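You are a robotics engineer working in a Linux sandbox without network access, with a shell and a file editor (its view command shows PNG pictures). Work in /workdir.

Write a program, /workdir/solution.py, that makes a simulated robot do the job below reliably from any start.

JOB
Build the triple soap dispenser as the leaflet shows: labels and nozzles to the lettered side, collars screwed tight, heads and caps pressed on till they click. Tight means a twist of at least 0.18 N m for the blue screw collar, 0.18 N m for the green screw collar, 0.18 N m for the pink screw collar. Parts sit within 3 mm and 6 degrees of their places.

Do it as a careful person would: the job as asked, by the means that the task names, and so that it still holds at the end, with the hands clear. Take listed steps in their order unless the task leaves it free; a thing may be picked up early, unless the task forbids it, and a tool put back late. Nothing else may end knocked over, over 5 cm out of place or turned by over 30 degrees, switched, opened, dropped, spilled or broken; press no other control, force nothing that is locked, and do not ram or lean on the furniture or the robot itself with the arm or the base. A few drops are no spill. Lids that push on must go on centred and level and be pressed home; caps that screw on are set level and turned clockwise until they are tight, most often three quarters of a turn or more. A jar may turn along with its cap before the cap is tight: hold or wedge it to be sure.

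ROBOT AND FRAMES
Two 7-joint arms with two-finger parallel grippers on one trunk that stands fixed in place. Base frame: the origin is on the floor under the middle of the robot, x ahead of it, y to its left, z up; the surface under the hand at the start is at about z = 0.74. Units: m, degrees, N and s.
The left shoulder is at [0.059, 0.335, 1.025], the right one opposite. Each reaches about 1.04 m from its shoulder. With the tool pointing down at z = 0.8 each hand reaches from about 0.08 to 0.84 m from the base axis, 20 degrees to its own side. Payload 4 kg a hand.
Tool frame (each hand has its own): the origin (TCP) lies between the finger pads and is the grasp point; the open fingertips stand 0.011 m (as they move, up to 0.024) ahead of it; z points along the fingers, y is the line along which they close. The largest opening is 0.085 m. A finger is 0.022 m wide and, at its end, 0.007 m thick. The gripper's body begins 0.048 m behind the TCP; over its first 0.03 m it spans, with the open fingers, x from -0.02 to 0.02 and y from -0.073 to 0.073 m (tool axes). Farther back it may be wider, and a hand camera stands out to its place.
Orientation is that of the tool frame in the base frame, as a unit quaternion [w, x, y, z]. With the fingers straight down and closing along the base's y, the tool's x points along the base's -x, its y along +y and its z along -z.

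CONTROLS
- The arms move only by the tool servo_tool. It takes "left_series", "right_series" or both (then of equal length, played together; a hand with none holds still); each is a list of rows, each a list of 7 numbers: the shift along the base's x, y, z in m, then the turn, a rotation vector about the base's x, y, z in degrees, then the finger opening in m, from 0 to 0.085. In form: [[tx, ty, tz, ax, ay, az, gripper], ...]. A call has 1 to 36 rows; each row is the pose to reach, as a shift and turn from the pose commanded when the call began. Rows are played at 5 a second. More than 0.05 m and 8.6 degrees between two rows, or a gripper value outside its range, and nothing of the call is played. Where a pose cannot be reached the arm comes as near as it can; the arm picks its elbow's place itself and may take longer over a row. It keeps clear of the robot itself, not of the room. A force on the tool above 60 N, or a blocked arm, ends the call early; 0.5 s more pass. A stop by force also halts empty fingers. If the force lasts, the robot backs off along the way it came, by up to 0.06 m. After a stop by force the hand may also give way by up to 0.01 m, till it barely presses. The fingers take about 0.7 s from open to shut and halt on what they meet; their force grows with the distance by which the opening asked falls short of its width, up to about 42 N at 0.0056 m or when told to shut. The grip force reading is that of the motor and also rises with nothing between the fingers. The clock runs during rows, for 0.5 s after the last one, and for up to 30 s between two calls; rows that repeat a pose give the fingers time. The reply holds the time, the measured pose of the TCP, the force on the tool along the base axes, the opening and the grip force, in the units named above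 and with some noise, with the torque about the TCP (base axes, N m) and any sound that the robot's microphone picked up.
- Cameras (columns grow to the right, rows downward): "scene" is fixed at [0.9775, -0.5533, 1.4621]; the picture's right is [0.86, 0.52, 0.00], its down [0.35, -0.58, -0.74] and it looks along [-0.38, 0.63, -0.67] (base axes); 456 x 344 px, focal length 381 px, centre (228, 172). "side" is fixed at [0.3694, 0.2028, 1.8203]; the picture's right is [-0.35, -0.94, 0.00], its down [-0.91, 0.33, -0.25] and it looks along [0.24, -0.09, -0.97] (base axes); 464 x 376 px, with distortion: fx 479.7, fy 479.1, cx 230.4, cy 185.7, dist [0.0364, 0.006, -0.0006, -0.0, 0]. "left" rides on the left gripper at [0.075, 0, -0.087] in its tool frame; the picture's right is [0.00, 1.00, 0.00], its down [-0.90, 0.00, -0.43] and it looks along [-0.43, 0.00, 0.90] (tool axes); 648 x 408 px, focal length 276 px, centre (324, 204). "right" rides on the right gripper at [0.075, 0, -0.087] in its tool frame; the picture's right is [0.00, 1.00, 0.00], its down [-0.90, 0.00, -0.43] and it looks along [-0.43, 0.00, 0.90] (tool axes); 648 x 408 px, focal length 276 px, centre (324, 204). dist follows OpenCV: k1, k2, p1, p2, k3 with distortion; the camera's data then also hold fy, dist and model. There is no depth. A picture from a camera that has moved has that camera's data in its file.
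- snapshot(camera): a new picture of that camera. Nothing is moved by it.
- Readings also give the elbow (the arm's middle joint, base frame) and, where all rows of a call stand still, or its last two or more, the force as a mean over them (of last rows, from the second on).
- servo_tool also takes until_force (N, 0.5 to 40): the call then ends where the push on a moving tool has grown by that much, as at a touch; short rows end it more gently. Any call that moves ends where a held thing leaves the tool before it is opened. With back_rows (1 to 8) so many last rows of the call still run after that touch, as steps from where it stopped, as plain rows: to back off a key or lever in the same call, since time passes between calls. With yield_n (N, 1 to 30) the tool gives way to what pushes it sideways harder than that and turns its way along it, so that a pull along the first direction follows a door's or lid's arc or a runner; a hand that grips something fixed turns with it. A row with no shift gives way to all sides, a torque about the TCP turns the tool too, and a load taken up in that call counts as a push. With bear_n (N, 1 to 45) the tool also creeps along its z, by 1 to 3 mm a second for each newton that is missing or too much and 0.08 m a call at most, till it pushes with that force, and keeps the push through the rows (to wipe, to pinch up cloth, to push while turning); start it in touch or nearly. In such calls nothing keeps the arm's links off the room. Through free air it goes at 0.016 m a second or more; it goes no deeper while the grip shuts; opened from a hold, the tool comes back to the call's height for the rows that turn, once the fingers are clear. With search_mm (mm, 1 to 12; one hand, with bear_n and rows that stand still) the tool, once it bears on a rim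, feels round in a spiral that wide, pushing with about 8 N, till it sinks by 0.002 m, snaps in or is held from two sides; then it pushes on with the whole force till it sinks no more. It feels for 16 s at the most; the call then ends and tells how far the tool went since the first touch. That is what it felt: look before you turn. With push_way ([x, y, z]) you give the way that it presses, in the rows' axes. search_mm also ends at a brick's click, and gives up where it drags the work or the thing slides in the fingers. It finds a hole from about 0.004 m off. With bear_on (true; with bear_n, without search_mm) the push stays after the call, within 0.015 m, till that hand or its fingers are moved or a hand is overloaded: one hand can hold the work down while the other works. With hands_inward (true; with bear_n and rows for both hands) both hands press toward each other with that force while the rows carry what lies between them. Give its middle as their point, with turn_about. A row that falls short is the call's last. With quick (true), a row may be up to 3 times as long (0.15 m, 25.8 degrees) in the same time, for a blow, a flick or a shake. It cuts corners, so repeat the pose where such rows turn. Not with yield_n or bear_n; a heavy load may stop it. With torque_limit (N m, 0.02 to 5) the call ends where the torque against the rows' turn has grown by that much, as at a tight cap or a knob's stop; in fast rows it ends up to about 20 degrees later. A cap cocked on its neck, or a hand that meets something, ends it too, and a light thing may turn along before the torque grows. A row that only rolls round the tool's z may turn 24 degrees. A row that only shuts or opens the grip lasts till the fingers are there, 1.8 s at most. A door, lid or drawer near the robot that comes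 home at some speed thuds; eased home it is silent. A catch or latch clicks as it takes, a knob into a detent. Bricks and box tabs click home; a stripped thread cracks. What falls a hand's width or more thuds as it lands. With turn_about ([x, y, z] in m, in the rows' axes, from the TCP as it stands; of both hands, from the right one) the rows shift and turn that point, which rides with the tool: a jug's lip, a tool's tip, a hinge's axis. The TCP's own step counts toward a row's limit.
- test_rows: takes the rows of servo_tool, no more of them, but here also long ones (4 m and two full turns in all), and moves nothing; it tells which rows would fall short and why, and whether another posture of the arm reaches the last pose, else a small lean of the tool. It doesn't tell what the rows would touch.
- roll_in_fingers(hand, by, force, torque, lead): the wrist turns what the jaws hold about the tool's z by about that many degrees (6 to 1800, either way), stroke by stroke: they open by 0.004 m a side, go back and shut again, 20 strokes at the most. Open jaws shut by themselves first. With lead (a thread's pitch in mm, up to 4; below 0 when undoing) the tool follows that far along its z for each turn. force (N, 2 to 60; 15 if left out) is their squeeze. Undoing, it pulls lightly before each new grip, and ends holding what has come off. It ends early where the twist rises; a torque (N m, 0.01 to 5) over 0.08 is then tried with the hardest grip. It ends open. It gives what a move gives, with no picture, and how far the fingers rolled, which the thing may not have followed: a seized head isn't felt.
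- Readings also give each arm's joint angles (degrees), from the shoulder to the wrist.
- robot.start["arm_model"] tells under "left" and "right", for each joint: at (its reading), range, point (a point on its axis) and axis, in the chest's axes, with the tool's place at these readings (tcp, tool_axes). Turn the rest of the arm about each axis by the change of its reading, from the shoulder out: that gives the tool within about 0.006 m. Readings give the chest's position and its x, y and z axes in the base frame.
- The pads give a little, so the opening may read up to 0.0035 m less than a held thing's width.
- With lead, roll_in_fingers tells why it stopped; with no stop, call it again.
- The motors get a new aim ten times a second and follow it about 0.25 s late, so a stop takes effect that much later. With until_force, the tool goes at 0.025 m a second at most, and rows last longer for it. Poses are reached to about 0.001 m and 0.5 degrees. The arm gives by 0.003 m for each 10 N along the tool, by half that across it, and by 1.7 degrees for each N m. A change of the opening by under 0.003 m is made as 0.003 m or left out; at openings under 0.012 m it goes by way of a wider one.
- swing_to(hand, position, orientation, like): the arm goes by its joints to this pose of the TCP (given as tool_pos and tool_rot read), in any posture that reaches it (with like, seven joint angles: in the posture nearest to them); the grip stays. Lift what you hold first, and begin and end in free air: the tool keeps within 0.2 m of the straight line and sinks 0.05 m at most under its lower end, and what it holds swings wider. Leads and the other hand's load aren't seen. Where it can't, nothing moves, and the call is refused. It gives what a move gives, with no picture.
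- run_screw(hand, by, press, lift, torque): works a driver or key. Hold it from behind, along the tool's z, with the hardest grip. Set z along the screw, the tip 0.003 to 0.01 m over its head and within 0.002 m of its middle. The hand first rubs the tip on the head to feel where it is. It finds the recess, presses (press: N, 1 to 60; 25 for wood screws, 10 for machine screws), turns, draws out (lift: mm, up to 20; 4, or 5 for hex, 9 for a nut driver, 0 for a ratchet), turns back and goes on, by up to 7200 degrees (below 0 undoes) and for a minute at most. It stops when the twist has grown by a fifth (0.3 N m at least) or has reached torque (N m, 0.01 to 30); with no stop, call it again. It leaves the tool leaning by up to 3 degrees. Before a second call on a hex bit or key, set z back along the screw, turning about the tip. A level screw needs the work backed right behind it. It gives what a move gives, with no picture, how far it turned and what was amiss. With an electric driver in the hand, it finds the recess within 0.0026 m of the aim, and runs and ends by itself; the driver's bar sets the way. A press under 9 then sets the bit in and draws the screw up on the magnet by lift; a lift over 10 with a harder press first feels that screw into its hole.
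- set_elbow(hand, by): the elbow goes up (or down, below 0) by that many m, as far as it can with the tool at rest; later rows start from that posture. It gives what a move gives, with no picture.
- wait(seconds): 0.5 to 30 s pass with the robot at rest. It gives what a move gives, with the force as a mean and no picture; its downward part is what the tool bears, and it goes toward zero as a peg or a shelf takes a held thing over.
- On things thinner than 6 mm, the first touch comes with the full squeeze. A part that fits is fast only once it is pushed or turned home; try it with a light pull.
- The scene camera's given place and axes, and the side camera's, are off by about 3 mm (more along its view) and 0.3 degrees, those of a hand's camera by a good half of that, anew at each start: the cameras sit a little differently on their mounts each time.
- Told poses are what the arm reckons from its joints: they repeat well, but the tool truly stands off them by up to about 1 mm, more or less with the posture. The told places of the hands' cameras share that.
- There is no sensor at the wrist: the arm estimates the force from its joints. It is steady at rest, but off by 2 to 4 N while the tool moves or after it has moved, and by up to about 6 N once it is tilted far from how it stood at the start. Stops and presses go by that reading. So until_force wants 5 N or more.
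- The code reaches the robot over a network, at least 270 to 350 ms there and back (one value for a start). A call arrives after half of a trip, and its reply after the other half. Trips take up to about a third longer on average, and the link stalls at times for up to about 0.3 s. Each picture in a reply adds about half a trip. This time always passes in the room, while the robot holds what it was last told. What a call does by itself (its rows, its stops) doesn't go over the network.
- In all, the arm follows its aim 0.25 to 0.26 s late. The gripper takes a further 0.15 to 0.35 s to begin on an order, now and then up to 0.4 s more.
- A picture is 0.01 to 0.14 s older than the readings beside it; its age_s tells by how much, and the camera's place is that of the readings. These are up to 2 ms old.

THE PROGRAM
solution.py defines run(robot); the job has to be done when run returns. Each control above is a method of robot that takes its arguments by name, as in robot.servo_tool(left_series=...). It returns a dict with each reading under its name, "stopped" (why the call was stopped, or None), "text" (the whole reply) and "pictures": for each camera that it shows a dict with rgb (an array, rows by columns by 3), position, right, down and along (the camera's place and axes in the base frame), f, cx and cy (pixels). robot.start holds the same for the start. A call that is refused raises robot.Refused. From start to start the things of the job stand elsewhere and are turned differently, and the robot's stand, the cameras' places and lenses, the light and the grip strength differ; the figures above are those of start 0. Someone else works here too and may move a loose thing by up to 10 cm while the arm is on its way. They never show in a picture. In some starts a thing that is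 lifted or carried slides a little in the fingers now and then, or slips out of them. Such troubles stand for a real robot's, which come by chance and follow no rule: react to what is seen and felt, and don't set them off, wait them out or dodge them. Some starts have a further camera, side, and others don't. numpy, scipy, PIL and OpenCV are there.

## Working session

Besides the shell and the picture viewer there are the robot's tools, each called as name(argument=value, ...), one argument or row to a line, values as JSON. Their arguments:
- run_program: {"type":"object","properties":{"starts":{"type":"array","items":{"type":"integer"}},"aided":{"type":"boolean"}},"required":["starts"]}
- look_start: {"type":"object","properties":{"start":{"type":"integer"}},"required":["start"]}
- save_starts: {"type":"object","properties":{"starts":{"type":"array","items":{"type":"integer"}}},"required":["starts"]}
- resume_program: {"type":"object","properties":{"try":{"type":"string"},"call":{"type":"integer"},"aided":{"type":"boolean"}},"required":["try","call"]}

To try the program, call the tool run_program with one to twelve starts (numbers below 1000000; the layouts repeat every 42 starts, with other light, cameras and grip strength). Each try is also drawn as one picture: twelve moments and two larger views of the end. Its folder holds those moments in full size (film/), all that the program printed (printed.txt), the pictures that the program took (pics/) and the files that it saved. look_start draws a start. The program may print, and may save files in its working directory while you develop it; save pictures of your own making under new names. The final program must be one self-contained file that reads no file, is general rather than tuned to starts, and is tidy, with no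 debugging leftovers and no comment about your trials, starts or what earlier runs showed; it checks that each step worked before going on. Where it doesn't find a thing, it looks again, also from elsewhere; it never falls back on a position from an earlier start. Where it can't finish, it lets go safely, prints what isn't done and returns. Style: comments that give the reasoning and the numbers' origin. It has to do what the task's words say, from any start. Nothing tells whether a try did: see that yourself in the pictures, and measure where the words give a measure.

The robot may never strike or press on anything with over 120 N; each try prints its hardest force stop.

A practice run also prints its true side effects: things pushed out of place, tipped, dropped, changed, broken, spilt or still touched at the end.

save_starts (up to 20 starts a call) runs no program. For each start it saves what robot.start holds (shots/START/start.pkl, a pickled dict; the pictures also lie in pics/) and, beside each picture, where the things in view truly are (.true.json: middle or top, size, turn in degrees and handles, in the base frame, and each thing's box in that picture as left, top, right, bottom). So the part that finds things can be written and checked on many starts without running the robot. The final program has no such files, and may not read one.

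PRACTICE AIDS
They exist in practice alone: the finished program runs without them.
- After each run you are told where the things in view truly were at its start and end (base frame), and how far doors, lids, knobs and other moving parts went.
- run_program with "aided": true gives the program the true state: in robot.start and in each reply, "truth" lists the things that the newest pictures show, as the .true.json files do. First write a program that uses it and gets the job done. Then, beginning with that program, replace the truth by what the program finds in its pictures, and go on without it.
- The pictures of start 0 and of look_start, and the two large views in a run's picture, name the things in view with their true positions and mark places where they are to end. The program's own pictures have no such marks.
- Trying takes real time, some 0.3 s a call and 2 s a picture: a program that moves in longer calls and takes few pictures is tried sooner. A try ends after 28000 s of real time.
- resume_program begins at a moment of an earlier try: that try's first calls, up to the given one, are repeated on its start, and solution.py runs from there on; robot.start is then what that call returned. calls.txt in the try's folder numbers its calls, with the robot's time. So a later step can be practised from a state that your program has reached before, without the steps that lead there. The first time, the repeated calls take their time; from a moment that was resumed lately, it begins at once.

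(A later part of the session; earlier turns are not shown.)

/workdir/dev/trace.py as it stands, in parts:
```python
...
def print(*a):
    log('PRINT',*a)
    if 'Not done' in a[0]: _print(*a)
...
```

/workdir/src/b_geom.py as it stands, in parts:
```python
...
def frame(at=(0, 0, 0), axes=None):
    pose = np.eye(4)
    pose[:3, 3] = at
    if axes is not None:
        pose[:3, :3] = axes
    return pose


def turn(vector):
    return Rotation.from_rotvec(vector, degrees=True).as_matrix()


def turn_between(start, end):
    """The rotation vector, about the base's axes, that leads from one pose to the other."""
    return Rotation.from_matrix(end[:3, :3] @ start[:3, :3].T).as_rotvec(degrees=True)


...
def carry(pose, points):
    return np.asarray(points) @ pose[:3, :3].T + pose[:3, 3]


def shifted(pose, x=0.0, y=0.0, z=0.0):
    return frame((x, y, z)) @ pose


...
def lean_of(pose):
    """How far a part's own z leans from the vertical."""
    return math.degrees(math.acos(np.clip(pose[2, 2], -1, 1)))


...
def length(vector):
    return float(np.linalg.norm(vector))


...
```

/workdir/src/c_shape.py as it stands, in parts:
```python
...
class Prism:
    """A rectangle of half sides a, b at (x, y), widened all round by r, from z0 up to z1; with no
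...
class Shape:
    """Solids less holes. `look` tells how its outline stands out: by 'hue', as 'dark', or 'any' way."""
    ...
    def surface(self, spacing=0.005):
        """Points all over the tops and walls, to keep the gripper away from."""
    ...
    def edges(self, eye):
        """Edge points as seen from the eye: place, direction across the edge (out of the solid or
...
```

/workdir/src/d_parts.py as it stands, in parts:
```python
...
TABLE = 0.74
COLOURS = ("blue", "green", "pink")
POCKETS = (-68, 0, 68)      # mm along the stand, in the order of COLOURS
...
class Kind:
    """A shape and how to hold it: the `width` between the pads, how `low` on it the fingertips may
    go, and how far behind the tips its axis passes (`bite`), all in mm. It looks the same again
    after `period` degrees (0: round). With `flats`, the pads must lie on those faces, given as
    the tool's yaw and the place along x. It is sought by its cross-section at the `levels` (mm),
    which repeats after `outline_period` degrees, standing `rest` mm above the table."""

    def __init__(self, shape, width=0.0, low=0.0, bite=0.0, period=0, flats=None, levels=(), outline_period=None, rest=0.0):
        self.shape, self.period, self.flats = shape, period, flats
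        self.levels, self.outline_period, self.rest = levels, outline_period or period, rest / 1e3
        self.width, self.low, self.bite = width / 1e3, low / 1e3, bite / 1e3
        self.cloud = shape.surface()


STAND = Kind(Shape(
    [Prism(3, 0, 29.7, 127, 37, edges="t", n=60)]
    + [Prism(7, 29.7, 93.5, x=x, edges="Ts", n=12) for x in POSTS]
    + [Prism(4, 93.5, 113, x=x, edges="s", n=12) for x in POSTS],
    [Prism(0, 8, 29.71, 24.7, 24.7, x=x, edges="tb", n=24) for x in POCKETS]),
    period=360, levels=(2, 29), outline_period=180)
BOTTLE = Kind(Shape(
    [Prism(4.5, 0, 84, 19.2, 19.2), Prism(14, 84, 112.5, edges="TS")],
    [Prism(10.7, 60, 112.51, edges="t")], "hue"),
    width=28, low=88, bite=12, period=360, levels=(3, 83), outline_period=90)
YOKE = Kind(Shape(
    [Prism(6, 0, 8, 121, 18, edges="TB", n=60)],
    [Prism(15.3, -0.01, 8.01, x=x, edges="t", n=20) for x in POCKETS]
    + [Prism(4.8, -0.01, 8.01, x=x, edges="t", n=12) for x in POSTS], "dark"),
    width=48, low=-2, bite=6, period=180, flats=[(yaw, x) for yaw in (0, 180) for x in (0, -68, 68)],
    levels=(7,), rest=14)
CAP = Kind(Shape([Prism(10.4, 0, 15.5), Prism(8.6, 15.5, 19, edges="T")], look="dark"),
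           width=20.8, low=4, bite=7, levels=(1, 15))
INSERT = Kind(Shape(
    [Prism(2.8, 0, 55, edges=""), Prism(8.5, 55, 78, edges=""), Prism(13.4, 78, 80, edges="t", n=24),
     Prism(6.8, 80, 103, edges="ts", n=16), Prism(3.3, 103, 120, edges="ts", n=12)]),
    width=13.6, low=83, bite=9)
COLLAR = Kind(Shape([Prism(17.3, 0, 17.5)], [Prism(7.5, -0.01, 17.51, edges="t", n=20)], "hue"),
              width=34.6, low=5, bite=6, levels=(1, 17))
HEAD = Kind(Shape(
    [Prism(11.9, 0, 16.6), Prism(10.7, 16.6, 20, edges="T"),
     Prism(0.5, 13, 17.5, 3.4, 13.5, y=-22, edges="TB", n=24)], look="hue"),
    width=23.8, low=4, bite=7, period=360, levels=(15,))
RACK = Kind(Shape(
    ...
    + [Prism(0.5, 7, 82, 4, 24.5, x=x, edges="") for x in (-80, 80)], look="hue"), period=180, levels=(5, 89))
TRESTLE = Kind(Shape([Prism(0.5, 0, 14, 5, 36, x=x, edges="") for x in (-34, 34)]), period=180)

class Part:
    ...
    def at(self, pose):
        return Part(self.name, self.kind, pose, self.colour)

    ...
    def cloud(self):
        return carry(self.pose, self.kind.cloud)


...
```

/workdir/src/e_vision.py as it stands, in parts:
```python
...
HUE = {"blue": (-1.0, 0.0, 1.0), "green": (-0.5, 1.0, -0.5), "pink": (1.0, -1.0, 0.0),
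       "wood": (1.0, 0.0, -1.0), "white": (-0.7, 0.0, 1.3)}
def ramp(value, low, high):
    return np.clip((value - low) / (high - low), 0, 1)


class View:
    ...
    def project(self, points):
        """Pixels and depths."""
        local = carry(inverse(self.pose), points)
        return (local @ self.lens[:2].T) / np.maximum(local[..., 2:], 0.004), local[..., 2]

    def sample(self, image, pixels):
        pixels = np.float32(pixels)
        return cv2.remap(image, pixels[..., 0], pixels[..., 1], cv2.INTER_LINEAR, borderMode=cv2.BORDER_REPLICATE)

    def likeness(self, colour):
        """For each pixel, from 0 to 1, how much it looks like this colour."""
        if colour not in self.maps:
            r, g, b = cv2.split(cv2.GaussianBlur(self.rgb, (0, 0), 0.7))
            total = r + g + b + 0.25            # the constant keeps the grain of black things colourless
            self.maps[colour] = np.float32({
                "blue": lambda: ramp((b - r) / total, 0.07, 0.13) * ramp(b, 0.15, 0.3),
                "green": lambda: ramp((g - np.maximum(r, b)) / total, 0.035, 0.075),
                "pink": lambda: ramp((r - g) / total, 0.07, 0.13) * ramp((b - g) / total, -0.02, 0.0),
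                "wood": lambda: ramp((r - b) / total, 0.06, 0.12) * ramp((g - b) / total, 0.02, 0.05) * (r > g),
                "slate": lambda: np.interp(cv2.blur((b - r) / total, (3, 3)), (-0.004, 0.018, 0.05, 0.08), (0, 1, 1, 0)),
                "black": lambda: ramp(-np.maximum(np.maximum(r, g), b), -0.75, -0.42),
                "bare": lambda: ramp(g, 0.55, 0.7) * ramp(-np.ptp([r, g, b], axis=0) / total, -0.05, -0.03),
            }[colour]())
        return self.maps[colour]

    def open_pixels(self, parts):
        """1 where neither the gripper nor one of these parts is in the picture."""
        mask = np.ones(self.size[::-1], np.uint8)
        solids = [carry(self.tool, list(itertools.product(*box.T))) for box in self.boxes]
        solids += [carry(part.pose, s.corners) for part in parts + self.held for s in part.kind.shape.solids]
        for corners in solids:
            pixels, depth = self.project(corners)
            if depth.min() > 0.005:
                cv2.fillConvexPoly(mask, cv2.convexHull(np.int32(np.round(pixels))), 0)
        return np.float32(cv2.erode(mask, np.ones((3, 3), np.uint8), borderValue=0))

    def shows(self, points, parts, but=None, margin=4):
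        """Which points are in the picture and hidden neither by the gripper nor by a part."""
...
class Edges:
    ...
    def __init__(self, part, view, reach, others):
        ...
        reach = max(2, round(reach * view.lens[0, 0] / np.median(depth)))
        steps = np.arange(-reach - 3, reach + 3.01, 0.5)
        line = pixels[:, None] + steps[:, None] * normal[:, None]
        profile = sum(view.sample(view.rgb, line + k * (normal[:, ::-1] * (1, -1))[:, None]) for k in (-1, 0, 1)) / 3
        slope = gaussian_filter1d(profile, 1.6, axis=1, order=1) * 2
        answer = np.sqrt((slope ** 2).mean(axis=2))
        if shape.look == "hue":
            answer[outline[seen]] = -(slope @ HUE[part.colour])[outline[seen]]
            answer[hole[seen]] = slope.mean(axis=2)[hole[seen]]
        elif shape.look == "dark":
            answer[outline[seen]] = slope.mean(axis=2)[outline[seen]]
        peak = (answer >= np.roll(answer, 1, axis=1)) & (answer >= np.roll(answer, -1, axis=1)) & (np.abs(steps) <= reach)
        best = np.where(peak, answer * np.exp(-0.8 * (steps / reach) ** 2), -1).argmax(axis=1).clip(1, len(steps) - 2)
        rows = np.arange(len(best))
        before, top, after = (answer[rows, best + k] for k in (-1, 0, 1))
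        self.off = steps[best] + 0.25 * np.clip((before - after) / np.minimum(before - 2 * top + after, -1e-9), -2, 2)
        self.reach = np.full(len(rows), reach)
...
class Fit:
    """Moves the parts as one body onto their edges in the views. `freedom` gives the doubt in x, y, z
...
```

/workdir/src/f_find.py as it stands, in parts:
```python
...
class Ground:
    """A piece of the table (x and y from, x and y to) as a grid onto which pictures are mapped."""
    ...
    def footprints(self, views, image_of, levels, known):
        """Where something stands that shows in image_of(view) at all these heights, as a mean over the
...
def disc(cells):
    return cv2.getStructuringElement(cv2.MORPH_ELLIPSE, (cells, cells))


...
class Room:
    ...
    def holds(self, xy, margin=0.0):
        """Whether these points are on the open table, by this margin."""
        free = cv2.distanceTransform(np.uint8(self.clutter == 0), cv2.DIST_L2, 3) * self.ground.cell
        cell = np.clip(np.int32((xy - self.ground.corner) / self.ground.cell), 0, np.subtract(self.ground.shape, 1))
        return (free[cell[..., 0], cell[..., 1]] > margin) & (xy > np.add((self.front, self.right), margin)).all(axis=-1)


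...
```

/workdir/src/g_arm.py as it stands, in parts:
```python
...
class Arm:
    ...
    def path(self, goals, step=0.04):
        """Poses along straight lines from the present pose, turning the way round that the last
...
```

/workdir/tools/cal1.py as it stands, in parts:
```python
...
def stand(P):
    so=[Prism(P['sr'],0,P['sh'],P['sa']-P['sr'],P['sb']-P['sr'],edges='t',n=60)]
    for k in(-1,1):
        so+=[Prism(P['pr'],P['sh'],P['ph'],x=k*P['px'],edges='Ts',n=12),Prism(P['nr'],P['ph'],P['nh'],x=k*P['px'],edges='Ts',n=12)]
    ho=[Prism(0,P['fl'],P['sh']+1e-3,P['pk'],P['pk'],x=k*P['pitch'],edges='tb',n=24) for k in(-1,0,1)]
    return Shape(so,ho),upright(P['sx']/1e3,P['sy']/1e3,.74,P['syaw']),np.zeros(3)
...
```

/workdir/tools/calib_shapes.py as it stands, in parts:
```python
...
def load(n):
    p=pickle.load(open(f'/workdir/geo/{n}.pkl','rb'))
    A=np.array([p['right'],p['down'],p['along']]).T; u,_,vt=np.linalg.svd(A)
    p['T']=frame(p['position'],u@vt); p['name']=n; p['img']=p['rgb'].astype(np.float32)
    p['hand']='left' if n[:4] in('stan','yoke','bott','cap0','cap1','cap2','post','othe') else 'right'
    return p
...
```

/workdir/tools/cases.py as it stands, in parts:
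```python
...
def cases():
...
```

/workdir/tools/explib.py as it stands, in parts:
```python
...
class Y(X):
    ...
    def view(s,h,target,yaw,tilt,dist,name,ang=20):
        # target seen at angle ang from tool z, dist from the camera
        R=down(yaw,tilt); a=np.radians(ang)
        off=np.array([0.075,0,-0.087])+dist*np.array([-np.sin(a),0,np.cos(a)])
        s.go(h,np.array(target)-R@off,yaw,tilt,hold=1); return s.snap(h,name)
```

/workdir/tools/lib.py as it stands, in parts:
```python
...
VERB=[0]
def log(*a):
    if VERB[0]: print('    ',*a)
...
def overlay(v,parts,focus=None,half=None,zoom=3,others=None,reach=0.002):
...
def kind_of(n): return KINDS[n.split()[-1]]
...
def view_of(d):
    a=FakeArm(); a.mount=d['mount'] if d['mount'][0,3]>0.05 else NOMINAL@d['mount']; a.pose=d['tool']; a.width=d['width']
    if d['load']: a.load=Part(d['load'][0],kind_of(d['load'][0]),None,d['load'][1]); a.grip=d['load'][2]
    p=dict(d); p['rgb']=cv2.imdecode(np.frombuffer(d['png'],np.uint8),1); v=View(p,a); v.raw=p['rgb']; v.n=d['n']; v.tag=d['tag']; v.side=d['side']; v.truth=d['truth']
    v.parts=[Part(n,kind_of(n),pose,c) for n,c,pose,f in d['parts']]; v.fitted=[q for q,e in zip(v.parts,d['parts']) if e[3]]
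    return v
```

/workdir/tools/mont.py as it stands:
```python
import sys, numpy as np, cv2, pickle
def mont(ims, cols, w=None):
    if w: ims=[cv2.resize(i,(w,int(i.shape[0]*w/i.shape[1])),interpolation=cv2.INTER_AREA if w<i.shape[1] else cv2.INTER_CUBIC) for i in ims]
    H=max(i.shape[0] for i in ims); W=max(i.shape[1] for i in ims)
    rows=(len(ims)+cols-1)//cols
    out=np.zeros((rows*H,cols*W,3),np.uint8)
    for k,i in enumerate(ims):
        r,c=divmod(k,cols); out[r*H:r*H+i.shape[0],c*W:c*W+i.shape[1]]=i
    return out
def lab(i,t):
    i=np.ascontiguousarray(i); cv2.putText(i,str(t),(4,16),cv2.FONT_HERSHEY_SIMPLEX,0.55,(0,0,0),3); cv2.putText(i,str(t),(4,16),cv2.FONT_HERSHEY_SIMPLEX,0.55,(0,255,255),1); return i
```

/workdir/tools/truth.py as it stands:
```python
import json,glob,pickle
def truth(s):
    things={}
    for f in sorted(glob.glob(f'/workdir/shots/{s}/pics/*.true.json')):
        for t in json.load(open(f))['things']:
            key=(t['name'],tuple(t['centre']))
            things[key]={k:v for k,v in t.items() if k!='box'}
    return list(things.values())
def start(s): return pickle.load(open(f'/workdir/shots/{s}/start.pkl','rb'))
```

View /tmp/m.png

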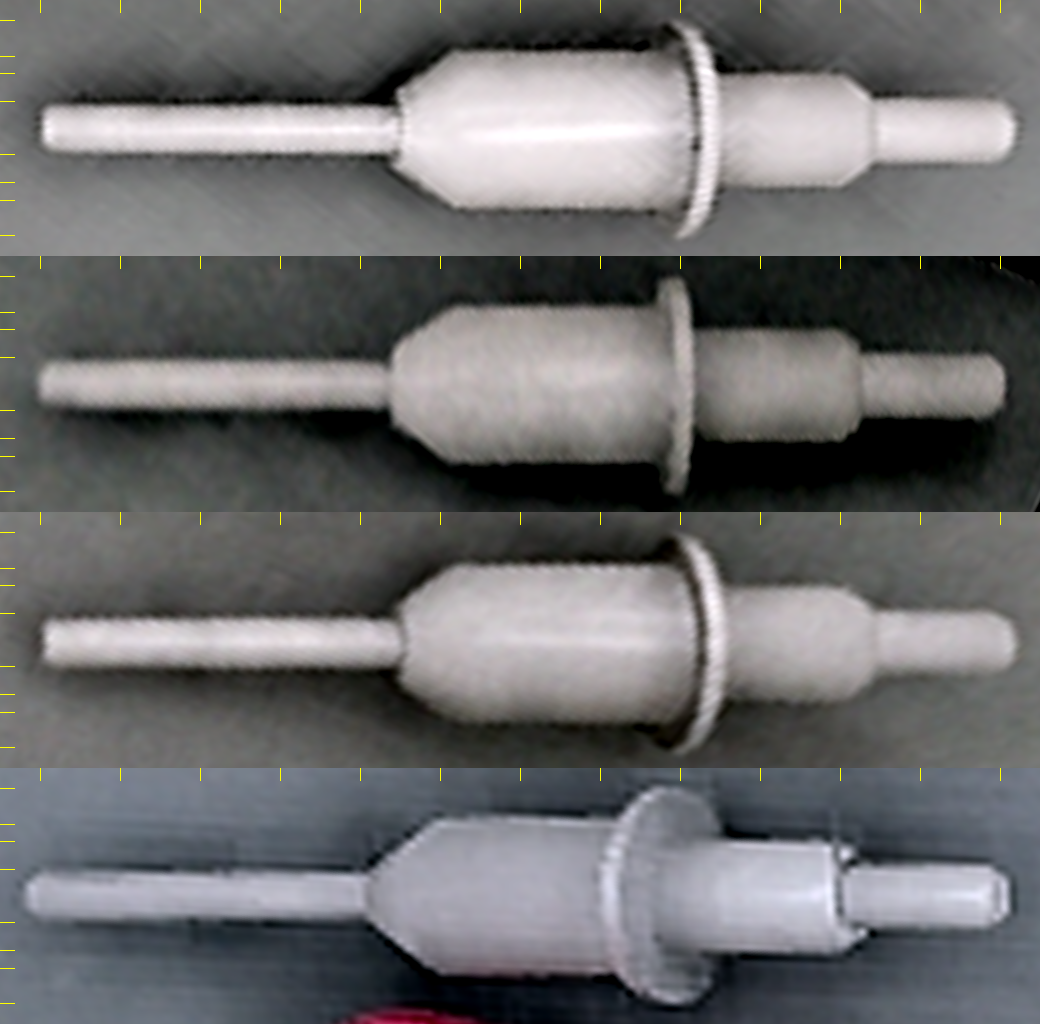

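```bash
cd /workdir && cp -r src src_v1 && python3 - <<'E'
import re
p='src/d_parts.py'; s=open(p).read()
s=s.replace('''    which repeats after `outline_period` degrees, standing `rest` mm above the table."""

    def __init__(self, shape, width=0.0, low=0.0, bite=0.0, period=0, flats=None, levels=(), outline_period=None, rest=0.0):
        self.shape, self.period, self.flats = shape, period, flats
''','''    which repeats after `outline_period` degrees, standing `rest` mm above the table. After a fall
    it is sought at these `leans`, with its axis and its turn about that in these `steps`."""

    def __init__(self, shape, width=0.0, low=0.0, bite=0.0, period=0, flats=None, levels=(), outline_period=None, rest=0.0,
                 leans=range(0, 181, 30), steps=(30, 30)):
        self.shape, self.period, self.flats, self.leans, self.steps = shape, period, flats, leans, steps
''')
s=s.replace('''    width=28, low=88, bite=12, period=360, levels=(3, 83), outline_period=90)''','''    width=28, low=88, bite=12, period=360, levels=(3, 83), outline_period=90,
    leans=(0, 20, 40, 60, 75, 90, 110, 180), steps=(15, 22.5))''')
s=s.replace('''    levels=(7,), rest=14)''','''    levels=(7,), rest=14, leans=(0, 12, 25, 45), steps=(15, 6))''')
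s=s.replace('''CAP = Kind(Shape([Prism(10.4, 0, 15.5), Prism(8.6, 15.5, 19, edges="T")], look="dark"),''','''CAP = Kind(Shape([Prism(10.4, 0, 15.5), Prism(8.6, 15.5, 19, edges="T")], [Prism(4.3, -0.01, 13, edges="b", n=12)], "dark"),''')
s=s.replace('''    [Prism(2.8, 0, 55, edges=""), Prism(8.5, 55, 78, edges=""), Prism(13.4, 78, 80, edges="t", n=24),
     Prism(6.8, 80, 103, edges="ts", n=16), Prism(3.3, 103, 120, edges="ts", n=12)]),
    width=13.6, low=83, bite=9)''','''    [Prism(3, 0, 44, edges="S"), Prism(7, 44, 52, edges=""), Prism(9.8, 52, 78, edges="S", n=20), Prism(13.4, 78, 80, edges="t", n=24),
     Prism(6.9, 80, 102, edges="ts", n=16), Prism(3.7, 102, 120, edges="ts", n=12)]),
    width=13.6, low=83, bite=9, leans=(0, 20, 40, 55, 70, 82, 95, 110), steps=(8, 0))''')
s=s.replace('''[Prism(7.5, -0.01, 17.51, edges="t", n=20)], "hue"),''','''
                    [Prism(7.5, 15, 17.51, edges="t", n=20), Prism(14.7, -0.01, 15.01, edges="b", n=20)], "hue"),''').replace('17.5)], \n','17.5)],\n')
s=s.replace('''n=24)], look="hue"),
    width=23.8''','''n=24)], [Prism(5.3, -0.01, 12, edges="b", n=12)], "hue"),
    width=23.8''')
open(p,'w').write(s)
p='src/e_vision.py'; s=open(p).read()
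s=s.replace('''                "bare": lambda''','''                "white": lambda: ramp(np.minimum(r, b) * 128 / (cv2.medianBlur(np.uint8(np.clip(g * 128, 0, 255)), 71) + 1.0), 1.05, 1.18)
                                 * ramp(np.minimum(r, b), 0.7, 0.85),
                "bare": lambda''')
open(p,'w').write(s)
E
cat > src/f_fallen.py <<'E'
# ------------------------------------------------------------------------------------------------
# Finding a thing that has fallen, whichever way up it lies
# ------------------------------------------------------------------------------------------------

def sighting(part, views, known, room, area, refuted=()):
    """The point where the views show most of the part's colour that no known thing explains, and
    how much, from 0 to 1. It is taken to be low down unless the views agree on a higher place."""
    ground, best = Ground(area, 0.004), (0.0, None)
    allowed = room.holds(ground.xy, -0.015)
    for point in refuted:
        allowed &= np.linalg.norm(ground.xy - point[:2], axis=2) > 0.03
    for z in np.arange(0.01, 0.14, 0.015) if len(views) > 1 else [0.01]:
        filled = ground.footprints(views, lambda view: view.likeness(part.colour), [TABLE + z], known)[0]
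        filled = cv2.GaussianBlur(filled, (0, 0), 0.3 * part.kind.width / ground.cell) * allowed * (1 - z)
        peak = np.unravel_index(filled.argmax(), filled.shape)
        if filled[peak] > best[0]:
            best = (float(filled[peak]), np.array([*ground.xy[peak], TABLE + z]))
    return best


class Window:
    """One view round a point, on a small grid square to the line of sight: 1 where it shows the
    part's colour, -1 where it does not, and 0 where it is covered."""
    HALF = 48

    def __init__(self, view, part, known, middle, cell):
        self.eye = view.pose[:3, 3]
        self.axes = Rotation.align_vectors([middle - self.eye], [(0, 0, 1)])[0].as_matrix()
        self.scale = length(middle - self.eye) / cell
        rows, columns = np.mgrid[-self.HALF:self.HALF + 1, -self.HALF:self.HALF + 1] * cell
        pixels = view.project(middle + columns[..., None] * self.axes[:, 0] + rows[..., None] * self.axes[:, 1])[0]
        self.free = view.sample(view.open_pixels(known), pixels)
        likeness = cv2.GaussianBlur(view.likeness(part.colour), (0, 0), 0.4 * view.lens[0, 0] / self.scale)
        self.votes = (2 * view.sample(likeness, pixels) - 1) * self.free

    def cells(self, points):
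        local = (points - self.eye) @ self.axes
        return np.float32(local[..., :2] * self.scale / local[..., 2:] + self.HALF)

    def outline(self, kind, pose):
        mask = np.zeros(self.votes.shape, np.float32)
        for s in kind.shape.solids:
            cv2.fillConvexPoly(mask, cv2.convexHull(np.int32(16 * self.cells(carry(pose, s.corners)))), 1, shift=4)
        return mask


def attitudes(kind):
    step, spin = kind.steps
    return [turn((0, 0, way)) @ turn((0, lean, 0)) @ turn((0, 0, about)) for lean in kind.leans
            for way in np.linspace(0, 360, max(1, round(360 * math.sin(math.radians(lean)) / step)), endpoint=False)
            for about in (np.arange(0, kind.outline_period, spin) if kind.period else [0])]


def recognise(part, views, known, point):
    """The pose near this point that best explains the views, and how well, from 0 to 1. Outlines
    rank all attitudes roughly; the best of them are then fitted to the edges."""
    kind = part.kind
    middle = np.array([0, 0, kind.shape.height / 2])
    size = np.linalg.norm(kind.cloud - middle, axis=1).max()
    windows = [Window(view, part, known, point, size / 20) for view in views]
    shifts = np.stack(np.mgrid[-8:9, -8:9, -8:9], axis=-1).reshape(-1, 3) * size / 16
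    cells = [window.cells(point + shifts)[None] for window in windows]
    ranked = []
    for axes in attitudes(kind):
        pose = frame(point - axes @ middle, axes)
        votes = sum(cv2.remap(cv2.filter2D(window.votes, -1, window.outline(kind, pose)[20:-20, 20:-20], borderType=cv2.BORDER_CONSTANT),
                              at, None, cv2.INTER_LINEAR)[0] for window, at in zip(windows, cells))
        gap = carry(pose, kind.cloud)[:, 2].min() + shifts[:, 2] - TABLE
        votes[gap < -size / 16] = -np.inf
        ranked.append((votes.max(), shifted(pose, *shifts[votes.argmax()])))
    ranked.sort(key=lambda entry: -entry[0])
    starts = []
    for votes, pose in ranked:
        if len(starts) < 8 and votes > -np.inf and all(length(turn_between(pose, other)) > 1.5 * kind.steps[0] for other in starts):
            starts.append(pose)
    over = frame(middle, turn((0, 180, 0))) @ frame(-middle)       # outlines hardly tell top from bottom
    fits = []
    for pose in starts + [pose @ over for pose in starts[:3] if 180 in kind.leans]:
        trial, swing = part.at(pose), kind.steps[0] / 2
        for reach in (size / 8, 0.0):
            fit = Fit([trial], views, known, (0.003, 0.003, 0.003, swing, swing, kind.steps[1] / 2 if kind.period else 0),
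                      max(reach, 0.003), pivot=trial.pose @ frame(middle))
        masks = [window.outline(kind, trial.pose) for window in windows]
        votes = sum((mask * window.votes).sum() for mask, window in zip(masks, windows))
        area = sum((mask * window.free).sum() for mask, window in zip(masks, windows))
        sunk = max(0.0, TABLE - 0.002 - trial.cloud[:, 2].min())
        fits.append((votes / max(ranked[0][0], 1) + fit.support - sunk / 0.02, fit.support, 0.5 + votes / max(2 * area, 1), trial.pose))
    fits.sort(key=lambda entry: -entry[0])
    log([(round(a, 2), round(b, 2), round(c, 2), round(lean_of(p))) for a, b, c, p in fits[:5]])
    return fits[0]
E
sed -i 's/free = cv2.distanceTransform(np.uint8(self.clutter == 0), cv2.DIST_L2, 3) \* self.ground.cell/free = (cv2.distanceTransform(np.uint8(self.clutter == 0), cv2.DIST_L2, 3) - cv2.distanceTransform(np.uint8(self.clutter), cv2.DIST_L2, 3)) * self.ground.cell/' src/f_find.py
cat > tools/t_fallen.py <<'E'
import sys; sys.path.insert(0,'/workdir/tools')
from lib import *
C=pickle.load(open('/workdir/cases.pkl','rb'))
class R:
    def holds(s,xy,m=0): return np.ones(xy.shape[:-1],bool)
sel=[int(a) for a in sys.argv[1:]] or range(len(C)); ims=[]
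for i in sel:
    c=C[i]; V=[view_of(d) for d in c['ds']]; K=kind_of(c['name'])
    p=Part(c['name'],K,None,{'cap':'black','insert':'white','yoke':'slate'}.get(c['name'],c['name'].split()[0])); known=V[0].parts
    t=time.time(); amount,pt=sighting(p,V,known,R(),(*(c['c'][:2]-.05),*(c['c'][:2]+.05)))
    VERB[0]=len(sel)<15
    sc,sup,fill,pose=recognise(p,V,known,pt); p.pose=pose
    e=carry(pose,(0,-0.012*(K is HEAD),K.shape.height/2))-c['c']
    bad=length(e)>.003 or abs(lean_of(pose)-c['tilt'])>8
    if bad or len(sel)<15 or sup<.6 or fill<.75: print(i,c['name'],f"amt {amount:.2f} sup {sup:.2f} fill {fill:.2f} err",np.round(e*1e3,1),round(lean_of(pose)),c['tilt'],f"{time.time()-t:.1f}s",'BAD'*bad)
    if bad or len(sel)<15: ims+=[lab(overlay(v,[p],c['c'],h:=(44 if K.shape.height<.05 else 110),88/h,others=known),i) for v in V]
if ims: cv2.imwrite('/tmp/m.png',mont(ims,6))
E
export OMP_NUM_THREADS=1 OPENBLAS_NUM_THREADS=1; time python3 tools/t_fallen.py
```

```text
0 cap amt 0.22 sup 0.20 fill 0.18 err [ 37.1 -46.   29.5] 28 0 1.2s BAD
1 insert amt 0.92 sup 0.85 fill 0.54 err [ 1.   0.6 -0.5] 84 82 1.5s 
3 green bottle amt 0.92 sup 0.63 fill 0.62 err [ 0.3  0.3 -0.3] 89 90 2.6s 
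6 green collar amt 0.57 sup 0.87 fill 0.73 err [ 0.1  0.7 -0.3] 3 0 1.1s 
7 green collar amt 0.55 sup 0.81 fill 0.71 err [ 0.2 -0.3 -0.6] 2 0 1.0s 
11 cap amt 0.77 sup 0.21 fill 0.95 err [ 24.3 -27.4 126.3] 95 0 0.8s BAD
14 green head amt 0.58 sup 0.65 fill 0.59 err [ 1.   0.1 -0. ] 3 0 2.5s 
15 insert amt 0.93 sup 0.76 fill 0.59 err [-0.9 -1.  -0.1] 76 75 1.6s 
17 cap amt 0.61 sup 0.99 fill 0.71 err [ 0.5 -0.1  1. ] 0 0 0.8s 
18 cap amt 0.64 sup 0.98 fill 0.72 err [0.7 0.2 1.5] 1 0 1.1s 
19 cap amt 0.74 sup 0.81 fill 0.79 err [-31.1 -27.1   0.8] 91 0 1.0s BAD
23 insert amt 0.83 sup 0.82 fill 0.50 err [ 1.3  1.9 -0.1] 82 82 1.7s 
28 insert amt 0.92 sup 0.83 fill 0.58 err [-2.3  0.5 -0.7] 84 82 1.7s 
31 green head amt 0.69 sup 0.89 fill 0.70 err [-0.7  0.1  1.3] 3 0 2.7s 
33 insert amt 0.90 sup 0.21 fill 0.62 err [-28.8 -41.2   4.9] 76 82 1.7s BAD
34 blue bottle amt 0.95 sup 0.32 fill 0.61 err [ 21.2 -18.2  -1.1] 92 90 2.7s BAD
39 insert amt 0.87 sup 0.77 fill 0.53 err [ 0.7 -0.2 -0.6] 83 82 1.6s 
40 pink bottle amt 0.99 sup 0.26 fill 0.84 err [-0.8  7.7 -0.4] 88 89 2.6s BAD
real	1m7.957s
user	1m7.488s
sys	0m0.123s
```

```bash
cd /workdir && export OMP_NUM_THREADS=1 OPENBLAS_NUM_THREADS=1; python3 tools/t_fallen.py 0 11 19 33 34 40 3 14 | cut -c1-170
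```

```text
     [(np.float32(-430.39), 0.2, np.float32(0.18), 28), (np.float32(-436.11), 0.21, np.float32(0.18), 153), (np.float32(-441.0), 0.19, np.float32(0.17), 117), (np.float32
0 cap amt 0.22 sup 0.20 fill 0.18 err [ 37.1 -46.   29.5] 28 0 1.2s BAD
     [(np.float32(1.22), 0.21, np.float32(0.95), 95), (np.float32(1.21), 0.21, np.float32(0.95), 95), (np.float32(1.2), 0.17, np.float32(0.96), 9), (np.float32(1.18), 0.2
11 cap amt 0.77 sup 0.21 fill 0.95 err [ 24.3 -27.4 126.3] 95 0 0.8s BAD
     [(np.float32(1.78), 0.81, np.float32(0.79), 91), (np.float32(1.78), 0.81, np.float32(0.79), 91), (np.float32(1.67), 0.75, np.float32(0.77), 177), (np.float32(1.67), 
19 cap amt 0.74 sup 0.81 fill 0.79 err [-31.1 -27.1   0.8] 91 0 1.0s BAD
     [(np.float32(1.05), 0.21, np.float32(0.62), 76), (np.float32(1.04), 0.23, np.float32(0.63), 103), (np.float32(0.89), 0.27, np.float32(0.59), 97), (np.float32(0.85), 
33 insert amt 0.90 sup 0.21 fill 0.62 err [-28.8 -41.2   4.9] 76 82 1.7s BAD
     [(np.float64(1.25), 0.32, np.float32(0.61), 92), (np.float32(1.21), 0.2, np.float32(0.61), 92), (np.float32(0.83), 0.19, np.float32(0.57), 90), (np.float32(0.81), 0.
34 blue bottle amt 0.95 sup 0.32 fill 0.61 err [ 21.2 -18.2  -1.1] 92 90 2.6s BAD
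     [(np.float32(1.3), 0.26, np.float32(0.84), 88), (np.float32(1.29), 0.27, np.float32(0.85), 92), (np.float64(1.18), 0.19, np.float32(0.89), 91), (np.float64(1.13), 0.
40 pink bottle amt 0.99 sup 0.26 fill 0.84 err [-0.8  7.7 -0.4] 88 89 2.6s BAD
     [(np.float32(2.27), 0.63, np.float32(0.62), 89), (np.float32(1.49), 0.26, np.float32(0.59), 94), (np.float32(1.44), 0.23, np.float32(0.59), 91), (np.float32(1.31), 0
3 green bottle amt 0.92 sup 0.63 fill 0.62 err [ 0.3  0.3 -0.3] 89 90 2.7s 
     [(np.float32(1.77), 0.65, np.float32(0.59), 3), (np.float64(1.37), 0.3, np.float32(0.61), 93), (np.float64(1.17), 0.45, np.float32(0.57), 150), (np.float64(1.11), 0.
14 green head amt 0.58 sup 0.65 fill 0.59 err [ 1.   0.1 -0. ] 3 0 2.5s 
```

View /tmp/m.png

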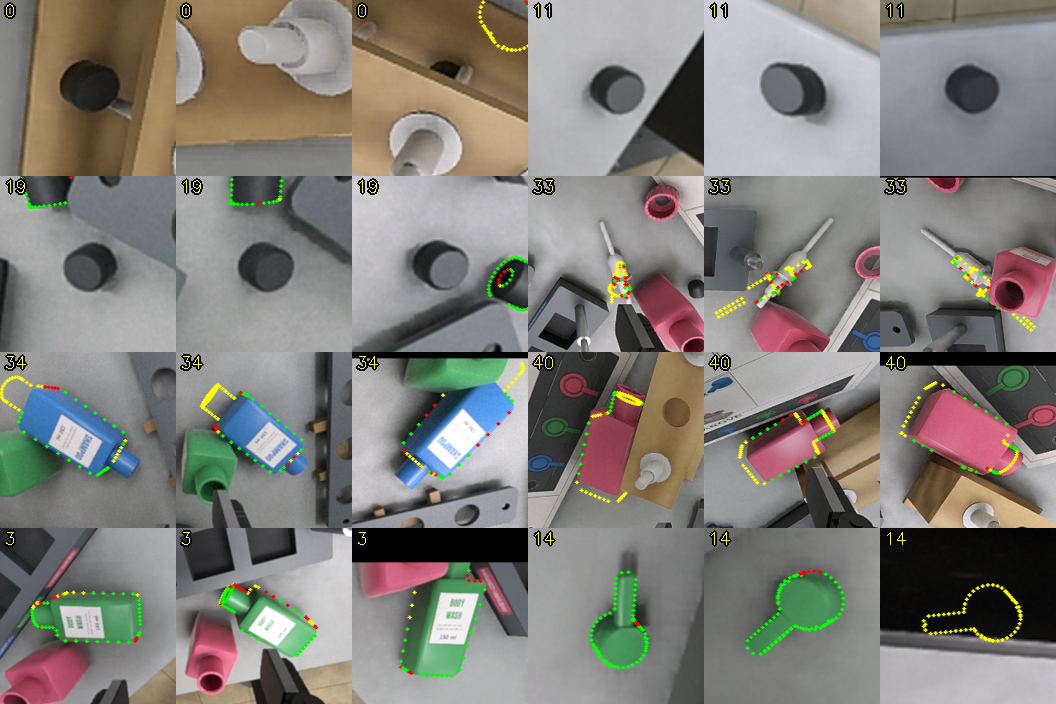

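```bash
cd /workdir && cat > src/f_fallen.py <<'E'
# ------------------------------------------------------------------------------------------------
# Finding a thing that has fallen, whichever way up it lies
# ------------------------------------------------------------------------------------------------

def lookalikes(part, known):
    """The known things that show the part's colour too."""
    alike = [other for other in known if other.colour == part.colour or (other.colour, part.colour) == ("slate", "black")
             or (other.kind is BOTTLE and part.colour in ("white", "black"))]
    return alike + [Part("label", LABEL, stand.pose @ frame((x / 1e3, 0, 0))) for stand in known if stand.kind is STAND
                    for colour, x in zip(COLOURS, POCKETS) if colour == part.colour]


def sighting(part, views, known, room, area, refuted=()):
    """The point where the views show a patch of the part's colour that no known thing explains, and
    its contrast, from 0 to 1. It is taken to be low down unless the views agree on a higher place."""
    ground, alike, best = Ground(area, 0.004), lookalikes(part, known), (0.0, None)
    allowed = room.holds(ground.xy, -0.01)
    for point in refuted:
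        allowed &= np.linalg.norm(ground.xy - point[:2], axis=2) > 0.03
    for z in np.arange(0.01, 0.14, 0.015) if len(views) > 1 else [0.01]:
        filled = ground.footprints(views, lambda view: view.likeness(part.colour), [TABLE + z], alike)[0]
        inner, outer = (cv2.GaussianBlur(filled, (0, 0), spread * part.kind.width / ground.cell) for spread in (0.3, 1.2))
        contrast = (inner - outer) * allowed * (1 - 2 * z)
        peak = np.unravel_index(contrast.argmax(), contrast.shape)
        if contrast[peak] > best[0]:
            best = (float(contrast[peak]), np.array([*ground.xy[peak], TABLE + z]))
    return best


class Window:
    """One view round a point, on a small grid square to the line of sight: 1 where it shows the
    part's colour, -1 where it does not, and 0 where something else covers or explains it."""
    HALF = 48

    def __init__(self, view, part, known, middle, cell):
        self.eye = view.pose[:3, 3]
        self.axes = Rotation.align_vectors([middle - self.eye], [(0, 0, 1)])[0].as_matrix()
        self.scale = length(middle - self.eye) / cell
        rows, columns = np.mgrid[-self.HALF:self.HALF + 1, -self.HALF:self.HALF + 1] * cell
        points = middle + columns[..., None] * self.axes[:, 0] + rows[..., None] * self.axes[:, 1]
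        pixels = view.project(points)[0]
        likeness = view.sample(cv2.GaussianBlur(view.likeness(part.colour), (0, 0), 0.4 * view.lens[0, 0] / self.scale), pixels)
        if part.kind is BOTTLE:         # its label is 36 mm wide
            likeness = cv2.morphologyEx(likeness, cv2.MORPH_CLOSE, disc(13))
        level = self.eye + (points - self.eye) * np.clip((middle[2] - self.eye[2]) / (points[..., 2:] - self.eye[2]), 0.3, 1)
        self.free = (view.sample(view.open_pixels(lookalikes(part, known)), pixels)
                     * np.maximum(view.shows(level.reshape(-1, 3), known).reshape(rows.shape), likeness))
        self.votes = np.float32((2 * likeness - 1) * self.free)

    def cells(self, points):
        local = (points - self.eye) @ self.axes
        return np.float32(local[..., :2] * self.scale / local[..., 2:] + self.HALF)

    def outline(self, kind, pose):
        mask = np.zeros(self.votes.shape, np.float32)
        for s in kind.shape.solids:
            cv2.fillConvexPoly(mask, cv2.convexHull(np.int32(16 * self.cells(carry(pose, s.corners)))), 1, shift=4)
        return mask


def rough_poses(part, views, known, point, count=8):
    """The unlike poses near this point whose outlines take in most of the part's colour."""
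    kind, ranked, poses = part.kind, [], []
    windows = [Window(view, part, known, point, kind.size / 20) for view in views]
    shifts = np.stack(np.mgrid[-13:14, -13:14, -8:9], axis=-1).reshape(-1, 3) * kind.size / 16
    cells = [window.cells(point + shifts)[None] for window in windows]
    step, spin = kind.steps
    for lean in kind.leans:
        ways = np.linspace(0, 360, max(1, round(360 * math.sin(math.radians(lean)) / step)), endpoint=False)
        for way, about in itertools.product(ways, np.arange(0, kind.outline_period, spin) if kind.period else [0]):
            pose = frame(point, turn((0, 0, way)) @ turn((0, lean, 0)) @ turn((0, 0, about))) @ frame(-kind.middle)
            votes = sum(cv2.remap(cv2.filter2D(window.votes, -1, window.outline(kind, pose)[20:-20, 20:-20], borderType=cv2.BORDER_CONSTANT),
                                  at, None, cv2.INTER_LINEAR)[0] for window, at in zip(windows, cells))
            votes[carry(pose, kind.cloud)[:, 2].min() + shifts[:, 2] < TABLE - kind.size / 16] = -np.inf
            ranked.append((votes.max(), shifted(pose, *shifts[votes.argmax()])))
    for _, pose in sorted(ranked, key=lambda entry: -entry[0]):
        if len(poses) < count and all(length(turn_between(pose, other)) > 1.5 * step for other in poses):
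            poses.append(pose)
    return poses


def recognise(part, views, known, point):
    """Looks for the part near this point and sets its pose; tells whether it was found. Outlines
    hardly tell top from bottom, so the best of them are fitted to the edges both ways up."""
    kind = part.kind
    point = carry(rough_poses(part, views, known, point)[0], kind.middle)
    poses = rough_poses(part, views, known, point)
    poses += [pose @ frame(2 * kind.middle, turn((0, 180, 0))) for pose in poses[:3] if 180 in kind.leans]
    windows = [Window(view, part, known, point, kind.size / 20) for view in views]
    fits = []
    for pose in poses:
        trial = part.at(pose)
        for reach in (max(kind.size / 7, 0.003), 0.003):
            fit = Fit([trial], views, known, (reach, reach, reach, *np.divide(kind.steps, 2)[[0, 0, 1]] * (1, 1, bool(kind.period))),
                      reach, pivot=trial.pose @ frame(kind.middle))
        masks = [window.outline(kind, trial.pose) for window in windows]
        fill = (sum((mask * window.votes).sum() for mask, window in zip(masks, windows))
                / max(sum((mask * window.free).sum() for mask, window in zip(masks, windows)), 1))
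        sunk = max(0.0, TABLE - 0.002 - trial.cloud[:, 2].min())
        fits.append((fit.support + fill / 4 - sunk / 0.02, fit, fill, trial.pose))
    fits.sort(key=lambda entry: -entry[0])
    _, fit, fill, pose = fits[0]
    log(part.name, [(round(float(a), 2), round(b.support, 2), b.count, round(float(c), 2), round(lean_of(p))) for a, b, c, p in fits[:4]])
    if fit.support > 0.45 and fit.count > 30 and fill > -0.3:
        part.pose = pose
    return part.pose is not None
E
python3 - <<'E'
p='/workdir/src/d_parts.py'; s=open(p).read()
s=s.replace('''        self.cloud = shape.surface()
''','''        self.cloud, self.middle = shape.surface(), np.array([0, 0, shape.height / 2])
        self.size = np.linalg.norm(self.cloud - self.middle, axis=1).max()
''')
s=s.replace('''TRESTLE =''','''LABEL = Kind(Shape([Prism(1, 5, 25, 30, 0.5, y=-40)]))     # on the stand, before each pocket
TRESTLE =''')
open(p,'w').write(s)
p='/workdir/tools/t_fallen.py'; s=open(p).read()
a=s.index('    VERB[0]'); b=s.index('    if bad or len(sel)<15: ims')
s=s[:a]+'''    L=[]; log=lambda *a:L.append(a[1])
    ok=recognise(p,V,known,pt); pose=p.pose=p.pose if ok else frame(pt); sup,fill=L[0][0][1],L[0][0][3]
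    e=carry(pose,(0,-0.012*(K is HEAD),K.shape.height/2))-c['c']
    bad=length(e)>.003 or abs(lean_of(pose)-c['tilt'])>8
    gap=min([L[0][0][0]-l[0] for l in L[0] if abs(l[4]-L[0][0][4])>30]+[1])
    if bad or len(sel)<15 or sup<.6 or gap<.1 or amount<.3: print(i,c['name'],f"amt {amount:.2f} sup {sup:.2f} fill {fill:.2f} gap {gap:.2f} err",np.round(e*1e3,1),round(lean_of(pose)),c['tilt'],f"{time.time()-t:.1f}s",'BAD'*bad)
'''+s[b:]
s=s.replace("(*(c['c'][:2]-.05),*(c['c'][:2]+.05))","(*(c['c'][:2]-.06),*(c['c'][:2]+.06))")
open(p,'w').write(s)
E
export OMP_NUM_THREADS=1 OPENBLAS_NUM_THREADS=1; time python3 tools/t_fallen.py
```

```text
Traceback (most recent call last):
  File "/workdir/tools/t_fallen.py", line 12, in <module>
    ok=recognise(p,V,known,pt); pose=p.pose=p.pose if ok else frame(pt); sup,fill=L[0][0][1],L[0][0][3]
                                                                                  ~^^^
IndexError: list index out of range

real	0m2.463s
user	0m2.309s
sys	0m0.103s
```

```bash
cd /workdir && sed -i 's/L=\[\]; log=lambda/L=[]; import lib; lib.log=lambda/' tools/t_fallen.py; export OMP_NUM_THREADS=1 OPENBLAS_NUM_THREADS=1; time python3 tools/t_fallen.py
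```

```text
0 cap amt 0.34 sup 0.94 fill 0.79 gap 0.13 err [ 2.3 -1.7 -5.9] 4 0 1.8s BAD
8 green collar amt 0.59 sup 0.72 fill 0.80 gap 0.03 err [-0.2 -0.2 -0.6] 154 153 1.8s 
19 cap amt 0.55 sup 0.81 fill 0.58 gap 0.07 err [-31.1 -27.1   0.8] 91 0 1.8s BAD
33 insert amt 0.54 sup 0.35 fill 0.25 gap 0.06 err [-4. -4. 74.] 0 82 3.2s BAD
34 blue bottle amt 0.48 sup 0.27 fill 0.46 gap 0.05 err [ 52.  -60.  147.2] 0 90 4.9s BAD
37 green collar amt 0.51 sup 0.68 fill 0.62 gap 0.08 err [0.2 0.3 0.6] 179 180 1.2s 
real	2m10.735s
user	2m9.684s
sys	0m0.157s
```

```bash
cd /workdir && cat > /tmp/a.py <<'E'
import sys; sys.path.insert(0,'/workdir/tools')
from lib import *
C=pickle.load(open('/workdir/cases.pkl','rb'))
ims=[]
for i in (33,34,3):
    c=C[i]; V=[view_of(d) for d in c['ds']]; K=kind_of(c['name'])
    p=Part(c['name'],K,None,{'cap':'black','insert':'white','yoke':'slate'}.get(c['name'],c['name'].split()[0])); known=V[0].parts
    for v in V:
        w=Window(v,p,known,c['c'],K.size/20); ims.append(cv2.cvtColor(cv2.resize(np.uint8(127+127*w.votes),(176,176)),8))
    P=rough_poses(p,V,known,c['c']); print(i,[(round(lean_of(q)),np.round((carry(q,K.middle)-c['c'])*1e3).tolist()) for q in P[:4]])
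    p.pose=P[0]
    if i==3: p.pose=None; recognise(p,V,known,c['c'])
    ims+=[overlay(v,[p],c['c'],110,.8,others=known) for v in V]
for i in (8,37):
    c=C[i]; V=[view_of(d) for d in c['ds']]; p=Part(c['name'],COLLAR,None,c['name'].split()[0]); recognise(p,V,V[0].parts,c['c'])
    ims+=[overlay(v,[p],c['c'],44,2,others=V[0].parts) for v in V]
cv2.imwrite('/tmp/m.png',mont(ims,6))
E
export OMP_NUM_THREADS=1 OPENBLAS_NUM_THREADS=1; python3 /tmp/a.py
```

```text
33 [(110, [-19.0, -38.0, 26.0]), (70, [-15.0, -34.0, 23.0]), (82, [-8.0, -11.0, 11.0]), (55, [-15.0, -30.0, 23.0])]
34 [(90, [0.0, 0.0, 0.0]), (90, [0.0, 0.0, 4.0]), (90, [0.0, 0.0, 4.0]), (90, [0.0, 0.0, 4.0])]
3 [(90, [0.0, 0.0, 0.0]), (90, [0.0, 0.0, 8.0]), (75, [0.0, 4.0, 16.0]), (110, [0.0, 4.0, 12.0])]
```

View /tmp/m.png

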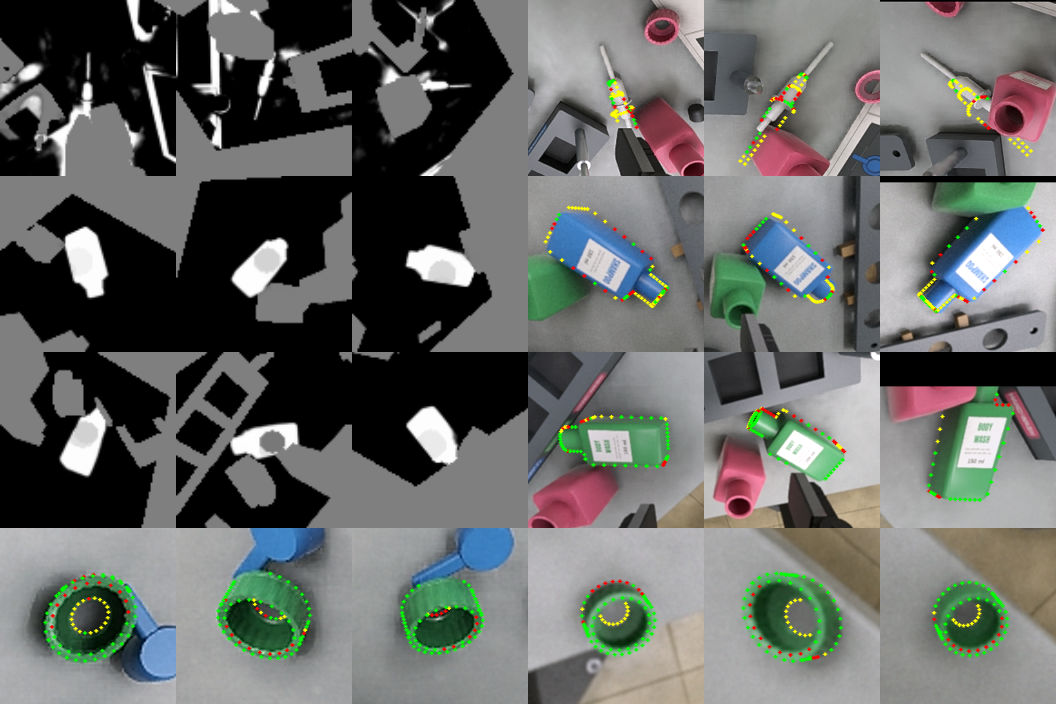

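```bash
cd /workdir && python3 - <<'E'
p='/workdir/src/d_parts.py'; s=open(p).read()
s=s.replace('steps=(15, 22.5))','steps=(15, 45))').replace('Prism(7.5, 15, 17.51, edges="t", n=20)','Prism(7.5, 15, 17.51, edges="tb", n=20)')
open(p,'w').write(s)
p='/workdir/src/e_vision.py'; s=open(p).read()
a=s.index('                "white": lambda'); b=s.index('                "bare": lambda')
s=s[:a]+'''                "white": lambda: ramp(np.minimum(r, b) / self.shade(g), 1.06, 1.2),
'''+s[b:]
s=s.replace('''    def open_pixels''','''    def shade(self, light):
        """How bright the table is round each pixel; white parts are only a fifth brighter."""
        return cv2.medianBlur(np.uint8(128 * np.where(self.likeness("bare") > 0.5, np.minimum(light, 1.9), 1.0)), 71) / 128

    def open_pixels''')
s=s.replace('''            answer[hole[seen]] = slope.mean(axis=2)[hole[seen]]''','''            answer[hole[seen]] = np.maximum(slope.mean(axis=2), slope @ HUE[part.colour])[hole[seen]]''')
open(p,'w').write(s)
p='/workdir/src/f_fallen.py'; s=open(p).read()
s=s.replace("> 1.5 * step for","> 1.2 * step for")
open(p,'w').write(s)
E
export OMP_NUM_THREADS=1 OPENBLAS_NUM_THREADS=1; (python3 tools/t_fallen.py $(seq 0 20) > /tmp/o1 &  python3 tools/t_fallen.py $(seq 21 40) >/tmp/o2; wait); cat /tmp/o1 /tmp/o2
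```

```text
0 cap amt 0.34 sup 0.94 fill 0.79 gap 0.13 err [ 2.3 -1.7 -5.9] 4 0 2.1s BAD
19 cap amt 0.55 sup 0.81 fill 0.58 gap 0.07 err [-31.1 -27.1   0.8] 91 0 1.8s BAD
33 insert amt 0.57 sup 0.27 fill 0.56 gap 1.00 err [-4. -4. 74.] 0 82 3.2s BAD
34 blue bottle amt 0.48 sup 0.23 fill 0.46 gap 0.04 err [ 52.  -60.  147.2] 0 90 3.2s BAD
```

```bash
cd /workdir && python3 - <<'E'
p='/workdir/src/d_parts.py'; s=open(p).read()
s=s.replace('''        self.cloud, self.middle = shape.surface(), np.array([0, 0, shape.height / 2])
''','''        self.cloud = shape.surface()
        self.middle, self.girth = self.cloud.mean(axis=0) * (0, 0, 1), max(s.r + s.half.min() for s in shape.solids)
''')
open(p,'w').write(s)
p='/workdir/src/f_fallen.py'; s=open(p).read()
s=s.replace("spread * part.kind.width / ground.cell) for spread in (0.3, 1.2))","spread * part.kind.girth / ground.cell) for spread in (0.6, 2.4))")
s=s.replace(" for pose in poses[:3] if 180 in kind.leans]"," for pose in poses[:3] if kind is not YOKE]")
open(p,'w').write(s)
E
export OMP_NUM_THREADS=1 OPENBLAS_NUM_THREADS=1; (python3 tools/t_fallen.py $(seq 0 20) > /tmp/o1 &  python3 tools/t_fallen.py $(seq 21 40) >/tmp/o2; wait); cat /tmp/o1 /tmp/o2; python3 tools/t_fallen.py 33 34 3 40 0 16
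```

```text
0 cap amt 0.34 sup 0.85 fill 0.75 gap 0.01 err [ 1.6  0.7 -3. ] 18 0 2.0s BAD
19 cap amt 0.55 sup 0.81 fill 0.58 gap 0.07 err [-31.1 -27.1   0.8] 91 0 1.7s BAD
33 insert amt 0.37 sup 0.39 fill 0.35 gap 1.00 err [-4. -4. 74.] 0 82 3.4s BAD
33 insert amt 0.37 sup 0.39 fill 0.35 gap 1.00 err [-4. -4. 74.] 0 82 2.9s BAD
34 blue bottle amt 0.39 sup 0.71 fill 0.78 gap 1.00 err [-0.7 -0.2  0.1] 91 90 2.8s 
3 green bottle amt 0.36 sup 0.63 fill 0.68 gap 1.00 err [ 0.3  0.3 -0.3] 89 90 2.9s 
40 pink bottle amt 0.43 sup 0.80 fill 0.84 gap 1.00 err [-0.6 -1.1 -0.7] 89 89 2.9s 
0 cap amt 0.34 sup 0.85 fill 0.75 gap 0.01 err [ 1.6  0.7 -3. ] 18 0 1.7s BAD
16 blue bottle amt 0.46 sup 0.73 fill 0.77 gap 1.00 err [-0.3  0.6 -0.7] 90 90 2.8s 
```

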